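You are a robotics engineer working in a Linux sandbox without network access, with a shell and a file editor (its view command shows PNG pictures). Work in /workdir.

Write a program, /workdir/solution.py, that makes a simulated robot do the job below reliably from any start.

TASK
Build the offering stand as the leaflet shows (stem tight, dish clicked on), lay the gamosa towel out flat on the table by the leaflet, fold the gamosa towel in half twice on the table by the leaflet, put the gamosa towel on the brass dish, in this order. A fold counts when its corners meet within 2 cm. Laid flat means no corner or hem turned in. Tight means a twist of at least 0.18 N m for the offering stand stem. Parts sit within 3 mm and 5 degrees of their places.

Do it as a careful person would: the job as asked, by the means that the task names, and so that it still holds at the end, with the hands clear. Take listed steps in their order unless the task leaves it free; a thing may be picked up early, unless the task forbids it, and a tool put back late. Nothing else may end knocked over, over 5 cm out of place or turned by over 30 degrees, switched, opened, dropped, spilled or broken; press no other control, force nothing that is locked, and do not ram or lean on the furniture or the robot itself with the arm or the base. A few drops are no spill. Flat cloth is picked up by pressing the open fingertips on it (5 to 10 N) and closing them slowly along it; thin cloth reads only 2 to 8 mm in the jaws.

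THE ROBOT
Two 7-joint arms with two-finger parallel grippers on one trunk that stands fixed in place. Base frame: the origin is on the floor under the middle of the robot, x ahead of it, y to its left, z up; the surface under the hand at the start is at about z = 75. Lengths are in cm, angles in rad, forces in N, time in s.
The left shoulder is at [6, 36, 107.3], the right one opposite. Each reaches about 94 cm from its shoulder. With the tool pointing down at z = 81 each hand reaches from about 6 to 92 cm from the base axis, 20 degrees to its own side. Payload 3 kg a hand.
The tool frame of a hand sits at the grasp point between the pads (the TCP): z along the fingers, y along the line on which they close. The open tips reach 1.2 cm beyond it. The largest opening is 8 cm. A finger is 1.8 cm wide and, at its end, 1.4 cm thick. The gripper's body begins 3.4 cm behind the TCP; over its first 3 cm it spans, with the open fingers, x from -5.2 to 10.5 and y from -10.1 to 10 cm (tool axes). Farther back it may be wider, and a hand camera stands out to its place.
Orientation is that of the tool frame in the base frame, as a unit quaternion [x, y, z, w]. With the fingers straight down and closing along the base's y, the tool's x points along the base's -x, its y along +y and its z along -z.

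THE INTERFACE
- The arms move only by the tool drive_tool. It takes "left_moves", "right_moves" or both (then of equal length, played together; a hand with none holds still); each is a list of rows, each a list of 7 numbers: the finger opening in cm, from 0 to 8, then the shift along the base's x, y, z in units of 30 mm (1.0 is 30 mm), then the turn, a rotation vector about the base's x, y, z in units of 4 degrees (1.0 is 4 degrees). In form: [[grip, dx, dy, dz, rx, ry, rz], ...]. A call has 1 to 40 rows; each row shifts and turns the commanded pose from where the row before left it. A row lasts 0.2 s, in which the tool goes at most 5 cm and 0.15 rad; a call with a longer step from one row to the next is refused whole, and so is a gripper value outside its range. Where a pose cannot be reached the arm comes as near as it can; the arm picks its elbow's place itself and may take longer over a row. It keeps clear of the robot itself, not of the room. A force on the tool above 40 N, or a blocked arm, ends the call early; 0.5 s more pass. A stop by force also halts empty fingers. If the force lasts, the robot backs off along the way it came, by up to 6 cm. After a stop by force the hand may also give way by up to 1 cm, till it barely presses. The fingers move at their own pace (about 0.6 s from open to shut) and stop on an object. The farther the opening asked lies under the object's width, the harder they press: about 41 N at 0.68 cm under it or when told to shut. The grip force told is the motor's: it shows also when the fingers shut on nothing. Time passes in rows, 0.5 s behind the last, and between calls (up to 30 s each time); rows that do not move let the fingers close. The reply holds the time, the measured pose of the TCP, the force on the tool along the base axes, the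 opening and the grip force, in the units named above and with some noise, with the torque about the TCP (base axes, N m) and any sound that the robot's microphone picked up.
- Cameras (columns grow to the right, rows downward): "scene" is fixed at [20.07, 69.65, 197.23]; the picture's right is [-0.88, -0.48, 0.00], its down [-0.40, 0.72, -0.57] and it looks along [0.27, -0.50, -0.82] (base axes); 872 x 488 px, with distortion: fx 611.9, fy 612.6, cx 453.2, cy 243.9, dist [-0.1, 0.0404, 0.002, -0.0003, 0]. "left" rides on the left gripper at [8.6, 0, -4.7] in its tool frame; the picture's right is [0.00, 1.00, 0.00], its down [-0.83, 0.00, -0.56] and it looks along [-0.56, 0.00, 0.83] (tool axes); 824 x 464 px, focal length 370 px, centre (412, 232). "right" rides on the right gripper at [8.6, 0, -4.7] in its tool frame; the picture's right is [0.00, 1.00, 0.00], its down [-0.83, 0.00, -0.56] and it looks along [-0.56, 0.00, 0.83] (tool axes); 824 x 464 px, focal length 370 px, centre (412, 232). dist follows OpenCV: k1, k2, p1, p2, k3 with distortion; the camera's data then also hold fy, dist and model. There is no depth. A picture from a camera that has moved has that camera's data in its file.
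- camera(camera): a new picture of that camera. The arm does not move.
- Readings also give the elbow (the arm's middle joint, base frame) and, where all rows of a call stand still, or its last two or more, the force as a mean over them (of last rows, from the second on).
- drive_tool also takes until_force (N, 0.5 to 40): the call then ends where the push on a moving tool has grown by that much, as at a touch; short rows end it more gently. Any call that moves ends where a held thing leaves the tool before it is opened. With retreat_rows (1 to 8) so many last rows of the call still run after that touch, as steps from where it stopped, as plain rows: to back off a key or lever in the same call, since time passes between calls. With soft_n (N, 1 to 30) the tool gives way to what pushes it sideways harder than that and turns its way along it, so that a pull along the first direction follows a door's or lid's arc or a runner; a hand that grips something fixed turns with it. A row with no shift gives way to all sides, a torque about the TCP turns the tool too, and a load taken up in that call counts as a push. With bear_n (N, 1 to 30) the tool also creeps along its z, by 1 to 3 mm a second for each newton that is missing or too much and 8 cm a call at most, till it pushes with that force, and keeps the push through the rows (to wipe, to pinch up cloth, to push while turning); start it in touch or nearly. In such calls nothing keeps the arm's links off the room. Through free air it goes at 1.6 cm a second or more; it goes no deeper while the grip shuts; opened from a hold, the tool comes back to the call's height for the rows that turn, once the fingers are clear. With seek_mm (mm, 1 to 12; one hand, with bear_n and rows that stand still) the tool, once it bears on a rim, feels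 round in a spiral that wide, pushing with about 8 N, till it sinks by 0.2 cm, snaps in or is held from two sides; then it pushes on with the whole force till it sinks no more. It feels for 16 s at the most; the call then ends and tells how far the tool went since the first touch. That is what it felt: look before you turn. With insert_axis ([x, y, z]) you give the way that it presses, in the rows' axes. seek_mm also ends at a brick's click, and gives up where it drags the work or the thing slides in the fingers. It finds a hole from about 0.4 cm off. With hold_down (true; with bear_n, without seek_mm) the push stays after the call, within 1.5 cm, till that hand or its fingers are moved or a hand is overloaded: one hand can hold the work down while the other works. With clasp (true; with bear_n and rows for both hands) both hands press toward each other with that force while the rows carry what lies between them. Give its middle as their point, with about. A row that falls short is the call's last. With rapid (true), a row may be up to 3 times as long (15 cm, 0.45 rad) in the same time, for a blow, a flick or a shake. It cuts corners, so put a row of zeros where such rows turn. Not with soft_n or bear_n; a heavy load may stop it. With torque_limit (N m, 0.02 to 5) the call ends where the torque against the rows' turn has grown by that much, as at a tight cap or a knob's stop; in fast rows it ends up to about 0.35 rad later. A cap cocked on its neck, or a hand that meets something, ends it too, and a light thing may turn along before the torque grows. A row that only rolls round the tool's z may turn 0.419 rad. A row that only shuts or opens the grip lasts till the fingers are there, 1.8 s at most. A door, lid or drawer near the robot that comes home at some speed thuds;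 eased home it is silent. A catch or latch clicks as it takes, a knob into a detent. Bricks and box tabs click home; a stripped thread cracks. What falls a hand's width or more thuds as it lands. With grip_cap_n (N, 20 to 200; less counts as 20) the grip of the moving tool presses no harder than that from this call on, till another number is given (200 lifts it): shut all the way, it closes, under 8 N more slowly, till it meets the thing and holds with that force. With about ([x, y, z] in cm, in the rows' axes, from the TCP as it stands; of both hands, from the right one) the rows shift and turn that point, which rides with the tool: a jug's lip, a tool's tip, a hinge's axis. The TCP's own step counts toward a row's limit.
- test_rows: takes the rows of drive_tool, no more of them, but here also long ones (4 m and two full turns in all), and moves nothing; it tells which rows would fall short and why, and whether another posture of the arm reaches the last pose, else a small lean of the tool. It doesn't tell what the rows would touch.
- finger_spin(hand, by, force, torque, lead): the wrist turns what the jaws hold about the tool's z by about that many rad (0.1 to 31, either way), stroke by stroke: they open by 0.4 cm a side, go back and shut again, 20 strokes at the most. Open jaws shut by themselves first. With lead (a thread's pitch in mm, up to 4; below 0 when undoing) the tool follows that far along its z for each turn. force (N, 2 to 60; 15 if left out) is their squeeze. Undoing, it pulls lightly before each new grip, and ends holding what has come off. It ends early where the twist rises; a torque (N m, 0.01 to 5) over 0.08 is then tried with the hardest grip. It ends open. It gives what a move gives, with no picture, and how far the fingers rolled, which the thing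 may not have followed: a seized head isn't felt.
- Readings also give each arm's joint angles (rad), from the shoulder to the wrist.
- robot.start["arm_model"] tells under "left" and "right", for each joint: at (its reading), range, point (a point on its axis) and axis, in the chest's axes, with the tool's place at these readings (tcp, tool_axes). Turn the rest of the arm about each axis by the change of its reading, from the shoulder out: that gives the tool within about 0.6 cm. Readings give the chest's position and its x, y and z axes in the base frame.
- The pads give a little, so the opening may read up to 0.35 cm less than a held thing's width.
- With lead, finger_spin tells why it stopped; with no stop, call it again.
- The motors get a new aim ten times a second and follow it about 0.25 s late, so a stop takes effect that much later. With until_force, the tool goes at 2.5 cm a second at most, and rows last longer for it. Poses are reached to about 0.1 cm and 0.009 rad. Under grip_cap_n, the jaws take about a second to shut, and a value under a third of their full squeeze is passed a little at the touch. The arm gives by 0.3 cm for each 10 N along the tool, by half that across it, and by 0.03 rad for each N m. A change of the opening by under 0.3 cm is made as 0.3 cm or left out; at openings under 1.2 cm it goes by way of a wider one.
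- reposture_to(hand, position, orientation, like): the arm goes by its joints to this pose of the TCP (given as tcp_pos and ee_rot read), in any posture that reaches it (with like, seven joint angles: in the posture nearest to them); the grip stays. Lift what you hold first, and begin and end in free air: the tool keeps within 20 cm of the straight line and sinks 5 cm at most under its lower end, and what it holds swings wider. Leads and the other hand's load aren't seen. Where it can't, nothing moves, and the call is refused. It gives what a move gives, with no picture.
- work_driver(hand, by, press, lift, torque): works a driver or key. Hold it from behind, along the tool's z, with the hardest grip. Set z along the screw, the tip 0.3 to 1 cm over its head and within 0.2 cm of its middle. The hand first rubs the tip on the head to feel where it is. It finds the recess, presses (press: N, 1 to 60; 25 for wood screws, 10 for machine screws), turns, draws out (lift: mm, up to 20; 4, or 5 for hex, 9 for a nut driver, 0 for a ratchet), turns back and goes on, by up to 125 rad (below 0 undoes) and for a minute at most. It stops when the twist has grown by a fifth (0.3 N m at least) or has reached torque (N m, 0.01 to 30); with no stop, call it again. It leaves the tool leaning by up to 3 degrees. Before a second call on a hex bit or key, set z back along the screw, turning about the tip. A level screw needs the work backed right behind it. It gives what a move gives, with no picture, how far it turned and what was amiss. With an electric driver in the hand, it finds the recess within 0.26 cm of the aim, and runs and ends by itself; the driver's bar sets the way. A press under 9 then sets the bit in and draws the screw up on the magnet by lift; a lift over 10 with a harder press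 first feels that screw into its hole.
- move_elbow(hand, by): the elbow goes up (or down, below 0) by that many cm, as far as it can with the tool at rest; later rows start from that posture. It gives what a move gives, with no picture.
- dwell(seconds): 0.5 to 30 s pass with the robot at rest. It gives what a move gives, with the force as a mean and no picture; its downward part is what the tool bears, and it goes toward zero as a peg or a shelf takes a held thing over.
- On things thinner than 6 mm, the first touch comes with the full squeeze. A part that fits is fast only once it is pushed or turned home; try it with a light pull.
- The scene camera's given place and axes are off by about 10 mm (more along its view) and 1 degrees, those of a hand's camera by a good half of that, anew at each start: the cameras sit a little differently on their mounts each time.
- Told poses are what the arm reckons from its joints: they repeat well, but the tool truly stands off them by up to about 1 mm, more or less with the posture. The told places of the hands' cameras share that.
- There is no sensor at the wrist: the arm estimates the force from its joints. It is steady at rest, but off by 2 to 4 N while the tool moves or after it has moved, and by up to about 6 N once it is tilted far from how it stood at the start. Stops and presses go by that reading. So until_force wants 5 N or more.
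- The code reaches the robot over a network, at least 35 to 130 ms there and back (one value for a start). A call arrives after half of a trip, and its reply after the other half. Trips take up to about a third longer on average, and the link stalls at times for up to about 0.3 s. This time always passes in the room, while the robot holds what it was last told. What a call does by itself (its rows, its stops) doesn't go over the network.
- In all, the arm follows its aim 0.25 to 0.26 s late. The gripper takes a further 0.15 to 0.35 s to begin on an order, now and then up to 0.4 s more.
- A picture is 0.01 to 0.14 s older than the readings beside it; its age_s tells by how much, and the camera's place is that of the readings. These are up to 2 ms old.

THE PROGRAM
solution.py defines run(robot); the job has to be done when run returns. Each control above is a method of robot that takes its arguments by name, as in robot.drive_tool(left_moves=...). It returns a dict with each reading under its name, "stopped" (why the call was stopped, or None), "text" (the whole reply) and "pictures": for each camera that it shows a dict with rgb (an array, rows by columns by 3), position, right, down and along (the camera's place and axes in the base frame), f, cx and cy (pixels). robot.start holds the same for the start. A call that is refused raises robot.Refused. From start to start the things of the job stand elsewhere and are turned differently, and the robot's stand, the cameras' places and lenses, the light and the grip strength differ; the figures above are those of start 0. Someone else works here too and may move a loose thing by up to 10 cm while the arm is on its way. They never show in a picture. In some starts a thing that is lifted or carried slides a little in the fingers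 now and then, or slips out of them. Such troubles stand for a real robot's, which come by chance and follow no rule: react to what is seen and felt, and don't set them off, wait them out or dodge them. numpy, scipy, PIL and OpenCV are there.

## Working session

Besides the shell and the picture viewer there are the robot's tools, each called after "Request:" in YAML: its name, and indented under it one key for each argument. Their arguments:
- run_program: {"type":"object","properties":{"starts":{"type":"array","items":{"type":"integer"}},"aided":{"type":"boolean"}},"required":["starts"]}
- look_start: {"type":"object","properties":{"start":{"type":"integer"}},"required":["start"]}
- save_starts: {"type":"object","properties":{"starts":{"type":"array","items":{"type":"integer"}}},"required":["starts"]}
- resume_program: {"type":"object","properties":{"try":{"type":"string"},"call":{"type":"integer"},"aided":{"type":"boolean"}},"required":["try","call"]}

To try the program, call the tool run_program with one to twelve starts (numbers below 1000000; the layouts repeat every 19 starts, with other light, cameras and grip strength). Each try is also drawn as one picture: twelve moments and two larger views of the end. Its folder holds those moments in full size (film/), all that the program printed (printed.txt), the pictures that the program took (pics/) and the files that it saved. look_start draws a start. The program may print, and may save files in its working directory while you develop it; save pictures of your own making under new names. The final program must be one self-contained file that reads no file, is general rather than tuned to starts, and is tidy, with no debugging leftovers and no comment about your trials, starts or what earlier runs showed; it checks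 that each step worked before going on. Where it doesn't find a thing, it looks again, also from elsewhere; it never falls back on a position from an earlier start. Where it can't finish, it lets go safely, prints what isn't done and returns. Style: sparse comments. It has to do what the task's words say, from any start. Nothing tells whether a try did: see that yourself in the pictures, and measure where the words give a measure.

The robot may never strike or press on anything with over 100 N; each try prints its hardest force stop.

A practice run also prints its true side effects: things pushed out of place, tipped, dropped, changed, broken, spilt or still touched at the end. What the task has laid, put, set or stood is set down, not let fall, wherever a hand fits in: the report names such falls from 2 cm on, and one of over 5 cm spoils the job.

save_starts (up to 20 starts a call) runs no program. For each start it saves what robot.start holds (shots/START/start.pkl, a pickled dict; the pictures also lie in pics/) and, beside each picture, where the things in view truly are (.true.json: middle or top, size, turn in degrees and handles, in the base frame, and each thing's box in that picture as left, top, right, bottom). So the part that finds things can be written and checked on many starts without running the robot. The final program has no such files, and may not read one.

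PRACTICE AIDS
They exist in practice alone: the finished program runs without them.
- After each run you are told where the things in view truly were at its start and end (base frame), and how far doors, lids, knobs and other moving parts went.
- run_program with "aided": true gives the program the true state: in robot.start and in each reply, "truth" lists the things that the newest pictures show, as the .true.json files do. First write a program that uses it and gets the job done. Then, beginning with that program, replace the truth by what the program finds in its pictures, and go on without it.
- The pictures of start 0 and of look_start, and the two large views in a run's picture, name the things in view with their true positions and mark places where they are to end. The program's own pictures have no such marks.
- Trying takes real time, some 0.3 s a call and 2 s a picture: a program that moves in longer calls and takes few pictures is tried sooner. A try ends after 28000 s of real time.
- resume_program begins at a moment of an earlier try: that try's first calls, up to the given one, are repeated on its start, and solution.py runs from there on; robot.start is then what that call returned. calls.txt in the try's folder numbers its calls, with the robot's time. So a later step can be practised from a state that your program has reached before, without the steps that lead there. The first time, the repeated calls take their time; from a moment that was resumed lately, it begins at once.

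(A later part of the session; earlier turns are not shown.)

```bash
cd /workdir; ls runs | tail -20; ls runs/073_start100; cat runs/073_start100/printed.txt | tail -30
```

```text
054_start114
055_start100
056_start100
057_start100
058_start100
059_start100
060_start100
061_start100
062_start100
063_start100
064_start100
065_start100
066_start100
067_start100
068_start100
069_start100
070_start100
071_start100
072_start100
073_start100
calls.txt
film
film.png
log.pkl
pics
printed.txt
solution.py
[ 5.8 38.3] [ 5.5 -3.4] [z76.45 r-2.52 f7 tq0.26 g3.02][z76.43 r-3.21 f9 tq0.31 g2.03][z76.44 r-4.36 f8 tq0.38 g1.19][z76.41 r-4.24 f8 tq0.27 g0.40]s0.40 
 W11 scoop [[5.2, -3.2, 75.3], [7.1, 36.6, 75.7], [6.0, 36.8, 76.8], [5.7, -1.8, 75.3]] 0.47 78.0 g0.40 [ 5.4 -3.4] g0.40 
 W16 preopen [[6.0, -3.3, 75.1], [8.0, 3.4, 77.1], [6.6, 1.3, 75.8], [6.4, -1.9, 75.2]] 0.24 78.3 
 W21 fold_short [[5.9, -3.3, 75.1], [7.1, -4.7, 75.8], [5.1, -4.8, 76.5], [6.4, -1.5, 75.2]] 0.26 79.6 <7.1,-4.9L44:0.56> 
```

View /workdir/start0/pics/000_scene.png

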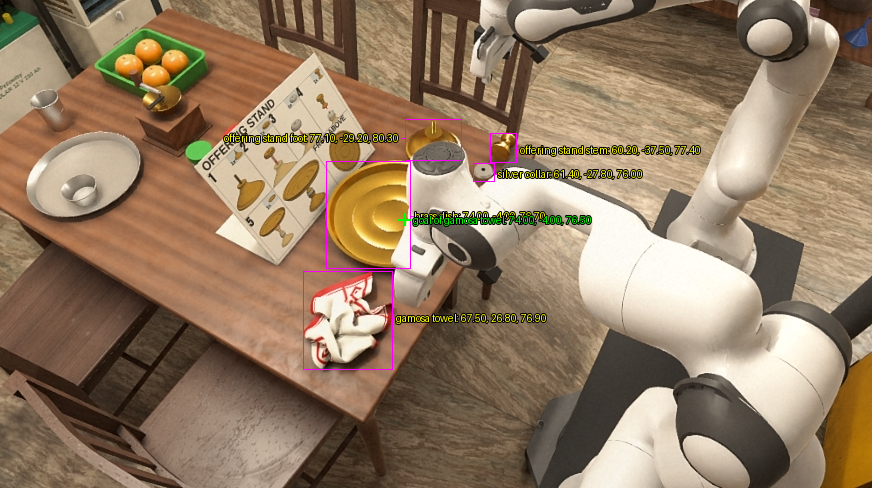

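```bash
cd /workdir; for r in 055 056 057 058 059 060 061; do echo "== $r"; cat runs/${r}_*/printed.txt | cut -c1-420; done; grep -n "def trail" -A8 runs/05[5-9]*/solution.py | grep -i "yaw\|rad" | cut -c1-200 | head -20; grep -h "trail(" runs/05[5-9]*/solution.py runs/06[01]*/solution.py | cut -c1-160
```

```text
== 055
<6.1,20.5R-12:0.64> <9.4,15.8L74:0.37 7.0,18.2L50:0.36 6.4,20.6R-20:0.32> g0.25 g0.23 
 W13 trail [[2.5, 18.8, 75.4], [10.8, 37.4, 93.5], [14.2, 31.1, 76.0], [7.6, 18.3, 75.1]] 0.35 95.4 <3.3,15.0R72:0.87 3.0,19.0R134:0.74> g0.23 
 W22 trail [[7.4, 19.2, 75.9], [9.9, 37.3, 93.2], [11.6, 29.8, 75.5], [13.3, 15.8, 75.2]] 0.28 95.2 <7.2,19.6R135:0.90 13.3,16.2L179:0.71> <9.3,13.2R85:0.47> TROUBLE the corner is no longer where it was seen

 W27  [[7.4, 19.2, 75.9], [9.9, 37.2, 93.2], [11.6, 29.8, 75.5], [13.3, 15.8, 75.2]] 0.28 95.2 
== 056
<17.4,11.4R85:0.82> <23.8,19.0L-161:0.42 17.8,12.0R88:0.40> g0.23 g0.22 
 W13 trail [[25.9, 13.0, 75.1], [18.2, 40.2, 75.1], [12.2, 39.1, 94.9], [15.0, 19.2, 75.1]] 0.3 94.9 <> g0.23 
 W22 trail [[21.0, 6.3, 75.1], [20.6, 36.0, 75.1], [12.6, 40.3, 95.0], [17.5, 18.0, 75.1]] 0.26 95.0 <> g0.23 
 W31 trail [[24.9, 13.3, 75.1], [19.0, 41.2, 75.1], [12.3, 37.9, 94.8], [15.5, 19.7, 75.1]] 0.29 94.8 <> TROUBLE no second corner showed

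 W37  [[24.9, 13.3, 75.1], [19.0, 41.2, 75.1], [12.3, 37.8, 94.8], [15.5, 19.7, 75.1]] 0.29 94.8 
== 057
<> g0.27 g0.23/0.27 
 W13 turn_out [[27.0, 5.6, 75.7], [18.5, 38.3, 75.1], [12.2, 39.0, 95.0], [11.0, 14.7, 75.1]] 0.32 95.0 <11.2,14.4L24:0.86> <14.2,22.7R-59:0.93 11.4,14.6L22:0.86> TROUBLE the cloth is not in the fingers

 W22  [[27.0, 5.6, 75.7], [18.5, 38.3, 75.1], [12.2, 39.0, 95.0], [10.5, 14.6, 75.1]] 0.33 95.0 
== 058
<11.3,14.6L22:0.84> 
 2.8 (4, 2.5, 0, 0) 7 z 76.46 76.44 0.0 [-0.39 -0.73  6.75] -> 0.0
<11.1,14.6L22:0.98> 
 3.5 (4, 2.5, 0, 0) 7 z 76.46 76.43 0.22 [ 1.62 -0.24  6.68] -> 0.22
<9.8,15.2L18:0.97> 
 3.5 (5, 4, 3, 2, 1.3, 0, 0) 7 z 76.47 76.44 0.27 [ 1.44 -1.39  6.91] -> 0.27
<8.2,15.8L17:0.97 12.8,23.5R-82:0.30> 
 2.8 (4, 3.3, 2.6, 2, 1.3, 0, 0) 7 z 76.46 76.42 0.29 [ 0.67 -1.25  6.83] -> 0.27
<7.4,15.5L20:0.98> 
 3.5 (5, 2.5, 0, 0) 9 z 76.47 76.42 0.23 [0.2  0.29 8.34] -> 0.23
<6.6,15.6L23:0.88> 
 4 (5, 3, 0, 0) 5 z 76.47 76.43 0.29 [-0.64 -0.53  4.85] -> 0.25
== 059
<11.2,14.4L22:0.88> <11.4,14.5L24:0.85> TROUBLE the cloth is not in the fingers

 W9  [[26.9, 5.5, 75.6], [18.5, 38.3, 75.1], [12.2, 39.0, 95.0], [10.4, 15.1, 75.2]] 0.32 95.0 
== 060
<11.2,14.4L22:0.88> <11.4,14.5L24:0.85 14.8,22.7R-72:0.27> p0.00 <10.9,14.7L20:0.96 14.4,22.5R-69:0.27> p0.22 g0.22/0.22 T34.9 f3.3 
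 W26 lay [[26.9, -3.9, 75.1], [27.5, 37.5, 75.5], [2.3, 37.8, 76.0], [0.6, -1.9, 75.1]] 0.95 76.4 <27.0,-4.2R132:0.85 27.8,37.6L-136:0.85 2.1,38.2R-49:0.47> Traceback (most recent call last):
  File "<frozen runpy>", line 203, in _run_module_as_main
  File "<frozen runpy>", line 88, in _run_code
  File "solution.py", line 1385, in run
    t.fold_long(near_tips(t.survey()))
    ~~~~~~~~~~~^^^^^^^^^^^^^^^^^^^^^^^
  File "solution.py", line 1341, in g
    r = f(*a, **k)
  File "solution.py", line 1246, in fold_long
    along = unit(corners[0] - corners[1])
                              ~~~~~~~^^^
IndexError: list index out of range
== 061
g0.23/0.22 T34.9 f3.2 
 W8 let_go [[29.8, -3.8, 75.1], [30.5, 36.1, 75.4], [5.2, 37.9, 75.9], [3.5, -2.0, 75.1]] 0.94 76.6 
 W21 lay [[29.0, -4.0, 75.1], [30.0, 36.9, 75.6], [3.9, 38.5, 75.5], [2.3, -2.9, 75.1]] 0.99 75.8 <2.5,-3.0L37:0.93 3.9,38.5R-43:0.91 29.2,-4.4R137:0.89 30.1,37.2L-135:0.81> <4.0,38.3R-44:0.90> <2.6,-2.9L38:0.95> TROUBLE the cloth is not in the fingers

 W38  [[28.6, -4.6, 75.1], [29.8, 36.7, 75.7], [3.9, 37.3, 75.6], [4.8, -1.8, 78.3]] 0.95 79.6 
runs/055_start100/solution.py:1118:    def trail(self, yaw):
runs/055_start100/solution.py-1121-        self.go(left, left.pose.level(max(left.pos[2], 104)), Pose((x, 6, 124), yaw), Pose((x, -5, 124), yaw), step=3)
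runs/055_start100/solution.py-1123-        self.go(left, *(Pose((x, y, z), yaw) for y, z in ((0, 117), (20, 103), (39, 95))), step=2)
runs/056_start100/solution.py:1125:    def trail(self, yaw):
runs/056_start100/solution.py-1128-        self.go(left, left.pose.level(max(left.pos[2], 104)), Pose((x, 6, 124), yaw), Pose((x, -3, 124), yaw), step=3)
runs/056_start100/solution.py-1130-        self.go(left, *(Pose((x, y, z), yaw) for y, z in ((2, 117), (21, 103), (39, 95))), step=2)
runs/057_start100/solution.py:1125:    def trail(self, yaw):
runs/057_start100/solution.py-1128-        self.go(left, left.pose.level(max(left.pos[2], 104)), Pose((x, 6, 124), yaw), Pose((x, -3, 124), yaw), step=3)
runs/057_start100/solution.py-1130-        self.go(left, *(Pose((x, y, z), yaw) for y, z in ((2, 117), (21, 103), (39, 95))), step=2)
runs/058_start100/solution.py:1125:    def trail(self, yaw):
runs/058_start100/solution.py-1128-        self.go(left, left.pose.level(max(left.pos[2], 104)), Pose((x, 6, 124), yaw), Pose((x, -3, 124), yaw), step=3)
runs/058_start100/solution.py-1130-        self.go(left, *(Pose((x, y, z), yaw) for y, z in ((2, 117), (21, 103), (39, 95))), step=2)
runs/059_start100/solution.py:1133:    def trail(self, yaw):
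runs/059_start100/solution.py-1136-        self.go(left, left.pose.level(max(left.pos[2], 104)), Pose((x, 6, 124), yaw), Pose((x, -3, 124), yaw), step=3)
runs/059_start100/solution.py-1138-        self.go(left, *(Pose((x, y, z), yaw) for y, z in ((2, 117), (21, 103), (39, 95))), step=2)
    def trail(self, yaw):
            self.trail(rad(yaw))
    def trail(self, yaw):
            self.trail(rad(yaw))
    def trail(self, yaw):
        self.trail(0)
    def trail(self, yaw):
        self.trail(0)
    def trail(self, yaw):
        self.trail(0)
    def trail(self, yaw):
        self.trail(0)
    def trail(self, yaw):
        self.trail(0)
```

```bash
cd /workdir; grep -n -B8 -A6 "self.trail(rad(yaw))" runs/055*/solution.py runs/056*/solution.py | cut -c1-220; cat runs/069*/printed.txt runs/070*/printed.txt runs/071*/printed.txt runs/072*/printed.txt | cut -c1-600
```

```text
runs/055_start100/solution.py-1162-    def survey(self, height=42):
runs/055_start100/solution.py-1163-        return Sheet(gaze(self.left, np.array([self.near + 13, 17]), height))
runs/055_start100/solution.py-1164-
runs/055_start100/solution.py-1165-    def spread(self):
runs/055_start100/solution.py-1166-        corners = self.survey().corners()
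runs/055_start100/solution.py-1167-        first = next(corner for corner in corners if corner.side > 0)
runs/055_start100/solution.py-1168-        self.pinch_corner(self.left, first)
runs/055_start100/solution.py-1169-        for yaw in (0, -25, 25):
runs/055_start100/solution.py:1170:            self.trail(rad(yaw))
runs/055_start100/solution.py-1171-            second = self.second_corner()
runs/055_start100/solution.py-1172-            if second:
runs/055_start100/solution.py-1173-                break
runs/055_start100/solution.py-1174-            self.right.park()
runs/055_start100/solution.py-1175-        else:
runs/055_start100/solution.py-1176-            raise Trouble('no second corner showed')
--
runs/056_start100/solution.py-1169-    def survey(self, height=42):
runs/056_start100/solution.py-1170-        return Sheet(gaze(self.left, np.array([self.near + 13, 17]), height))
runs/056_start100/solution.py-1171-
runs/056_start100/solution.py-1172-    def spread(self):
runs/056_start100/solution.py-1173-        corners = self.survey().corners()
runs/056_start100/solution.py-1174-        first = next(corner for corner in corners if corner.side > 0)
runs/056_start100/solution.py-1175-        self.pinch_corner(self.left, first)
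runs/056_start100/solution.py-1176-        for yaw in (0, -25, 25):
runs/056_start100/solution.py:1177:            self.trail(rad(yaw))
runs/056_start100/solution.py-1178-            second = self.second_corner()
runs/056_start100/solution.py-1179-            if second:
runs/056_start100/solution.py-1180-                break
runs/056_start100/solution.py-1181-            self.right.park()
runs/056_start100/solution.py-1182-        else:
runs/056_start100/solution.py-1183-            raise Trouble('no second corner showed')
<2.4,-3.0L37:0.93 3.8,38.5R-43:0.92 30.1,36.9L-137:0.85 28.9,-4.2R135:0.83> <4.1,38.6R-43:0.84> s0.20 
 W13 scoop [[29.0, -4.0, 75.1], [29.9, 36.9, 75.6], [6.9, 35.0, 77.6], [2.3, -2.9, 75.1]] 0.97 77.6 g0.20 f0.4 <2.5,-3.1L37:0.92> s0.22 
 W25 scoop [[28.8, -4.0, 75.1], [29.9, 36.9, 75.6], [7.0, 34.9, 77.7], [6.0, -0.1, 75.7]] 0.95 77.7 g0.22 f-0.1 g0.20/0.22 f0.8 g0.20/0.22 f1.0 g0.20/0.22 f1.8 g0.20/0.22 f4.0 g0.20/0.22 f7.2 T37.9 f7.2 
 W35 carry [[4.6, -2.8, 79.3], [7.2, 37.9, 79.7], [5.5, 36.2, 104.3], [5.4, -0.4, 102.4]] 0.14 104.3 g0.20/0.22 f5.2 g0.20/0.22 f6.7 T38.2 f6.7 
 W41 carry [[4.9, -2.9, 75.1], [5.4, 38.2, 75.1], [13.5, 36.5, 95.8], [13.5, -0.8, 93.9]] 0.35 95.8 
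 W45 carry [[5.6, -2.7, 75.4], [5.5, 38.1, 75.1], [10.5, 36.5, 84.7], [10.9, -0.9, 82.7]] 0.45 84.7 <5.7,38.3R-42:0.84> <5.8,-3.4L45:0.89> 
 W51 carry [[5.6, -2.7, 75.3], [5.6, 38.0, 75.1], [8.5, 35.8, 80.3], [8.8, -1.3, 78.1]] 0.45 80.3 
 W53 let_go [[5.6, -2.8, 75.3], [5.6, 38.0, 75.1], [3.0, 37.2, 75.1], [7.8, -2.3, 75.9]] 0.48 77.5 
 W58 fold_long [[5.6, -2.8, 75.3], [5.6, 38.0, 75.1], [3.0, 37.2, 75.1], [7.8, -2.3, 75.9]] 0.48 77.5 <3.4,37.1R-32:0.86> <2.4,-3.0L37:0.93 3.8,38.5R-43:0.92 30.1,36.9L-137:0.85 28.9,-4.2R135:0.83> <4.2,38.4R-44:0.78> s0.22 g0.22 <2.5,-3.2L38:0.93> s0.22 g0.22 g0.22/0.22 g0.22/0.22 g0.22/0.22 g0.22/0.22 g0.22/0.22 T37.7 f5.3 g0.20/0.22 g0.20/0.22 T38.2 f7.7 <5.9,38.6R-43:0.85> <5.5,-2.8L45:0.90> 
 W41 carry [[5.3, -2.4, 75.4], [5.7, 38.5, 75.1], [8.9, 36.3, 78.6], [8.4, -0.7, 78.7]] 0.46 80.1 
 W45 carry [[5.3, -2.6, 75.3], [5.8, 38.5, 75.1], [8.9, 35.2, 76.5], [8.4, 0.5, 76.7]] 0.48 78.1 
 W51 fold_long [[5.2, -3.2, 75.3], [6.2, 38.3, 75.1], [5.3, 37.8, 75.1], [5.7, -1.8, 75.3]] 0.5 76.8 <4.8,37.9R-39:0.81 4.6,-3.2L41:0.68> <2.4,-3.0L37:0.93 3.8,38.5R-43:0.92 30.1,36.9L-137:0.85 28.9,-4.2R135:0.83> <4.1,38.4R-43:0.83> s0.22 g0.22 <2.6,-3.0L37:0.91> s0.29 g0.29 g0.22/0.27 g0.22/0.27 g0.22/0.27 g0.22/0.27 g0.22/0.29 g0.22/0.29 T38.2 f5.5 g0.22/0.27 T38.4 f1.4 <6.2,39.9R-45:0.84> <3.7,-1.7L42:0.88> 
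 W45 fold_long [[3.8, -0.4, 75.1], [5.3, 40.9, 75.1], [4.6, 40.7, 75.1], [4.2, 0.6, 75.3]] 0.5 76.8 s0.29 
 W57 scoop [[3.8, -0.4, 75.1], [5.5, 38.3, 75.1], [5.1, 39.3, 75.1], [4.2, 0.6, 75.3]] 0.47 76.9 g0.29 g0.29 
 W64 fold_short [[3.8, -0.4, 75.1], [15.2, 16.4, 77.7], [5.9, 6.0, 75.6], [4.2, 0.6, 75.3]] 0.25 81.0 <15.5,16.8R-131:0.70 6.2,15.4L-26:0.62> 
  !call 80 it slipped out of the fingers [('r', [9.0, 3.7, 76.6], 1.22)]
TROUBLE it slipped out of the fingers

 W81  [[4.3, 2.3, 75.1], [15.2, 17.2, 77.3], [6.5, 2.9, 79.2], [4.5, 3.4, 75.2]] 0.23 79.2 probe ['76.220/5', '76.210/17', '76.450/6', '76.420/16']
[z76.34 r-1.72 f16 tq0.45 g5.02]
  !call 19 it slipped out of the fingers [('l', [11.7, 35.4, 76.4], 3.62)]
[z76.34 r-2.52 f16 tq0.39 g2.56]
  !call 21 it slipped out of the fingers [('l', [11.8, 34.4, 76.4], 1.13)]
[z76.36 r-3.78 f18 tq0.24 g0.88]s0.88 
 W24 scoop [[5.2, -2.7, 75.3], [8.9, 37.2, 75.2], [5.6, 37.3, 76.9], [5.6, -1.2, 75.3]] 0.46 78.1 g0.88 g0.40 
 W28 preopen [[5.1, -2.5, 75.2], [6.8, 5.5, 79.1], [3.8, 2.7, 79.4], [5.5, -1.1, 75.3]] 0.24 81.7 
 W33 fold_short [[5.1, -2.5, 75.1], [7.2, 5.1, 76.2], [5.0, 0.4, 75.8], [5.5, -1.1, 75.2]] 0.24 79.8 <> probe ['76.240/6', '76.230/17', '76.590/5', '76.530/16']
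[z76.55 r4.11 f15 tq0.53 g5.44][z76.54 r4.57 f18 tq0.48 g4.45][z76.52 r5.26 f17 tq0.56 g3.40][z76.57 r6.51 f21 tq0.41 g1.55][z76.58 r8.12 f19 tq0.39 g1.33][z76.58 r8.12 f17 tq0.42 g0.67]s0.67 
 W61 scoop [[6.7, 0.4, 75.9], [7.3, 5.9, 76.1], [4.8, 3.3, 78.3], [6.0, 1.6, 76.3]] 0.21 79.7 g0.43 
 W67 preopen [[19.1, -39.8, 94.4], [24.0, -19.5, 92.4], [17.3, -36.1, 96.6], [17.7, -39.1, 94.6]] 0.23 98.1 
 W73 offer [[17.0, -40.3, 91.8], [24.1, -19.5, 92.2], [15.0, -36.7, 92.6], [16.9, -39.3, 91.7]] 0.26 95.7 <24.0,-19.3L-57:0.95> 
```

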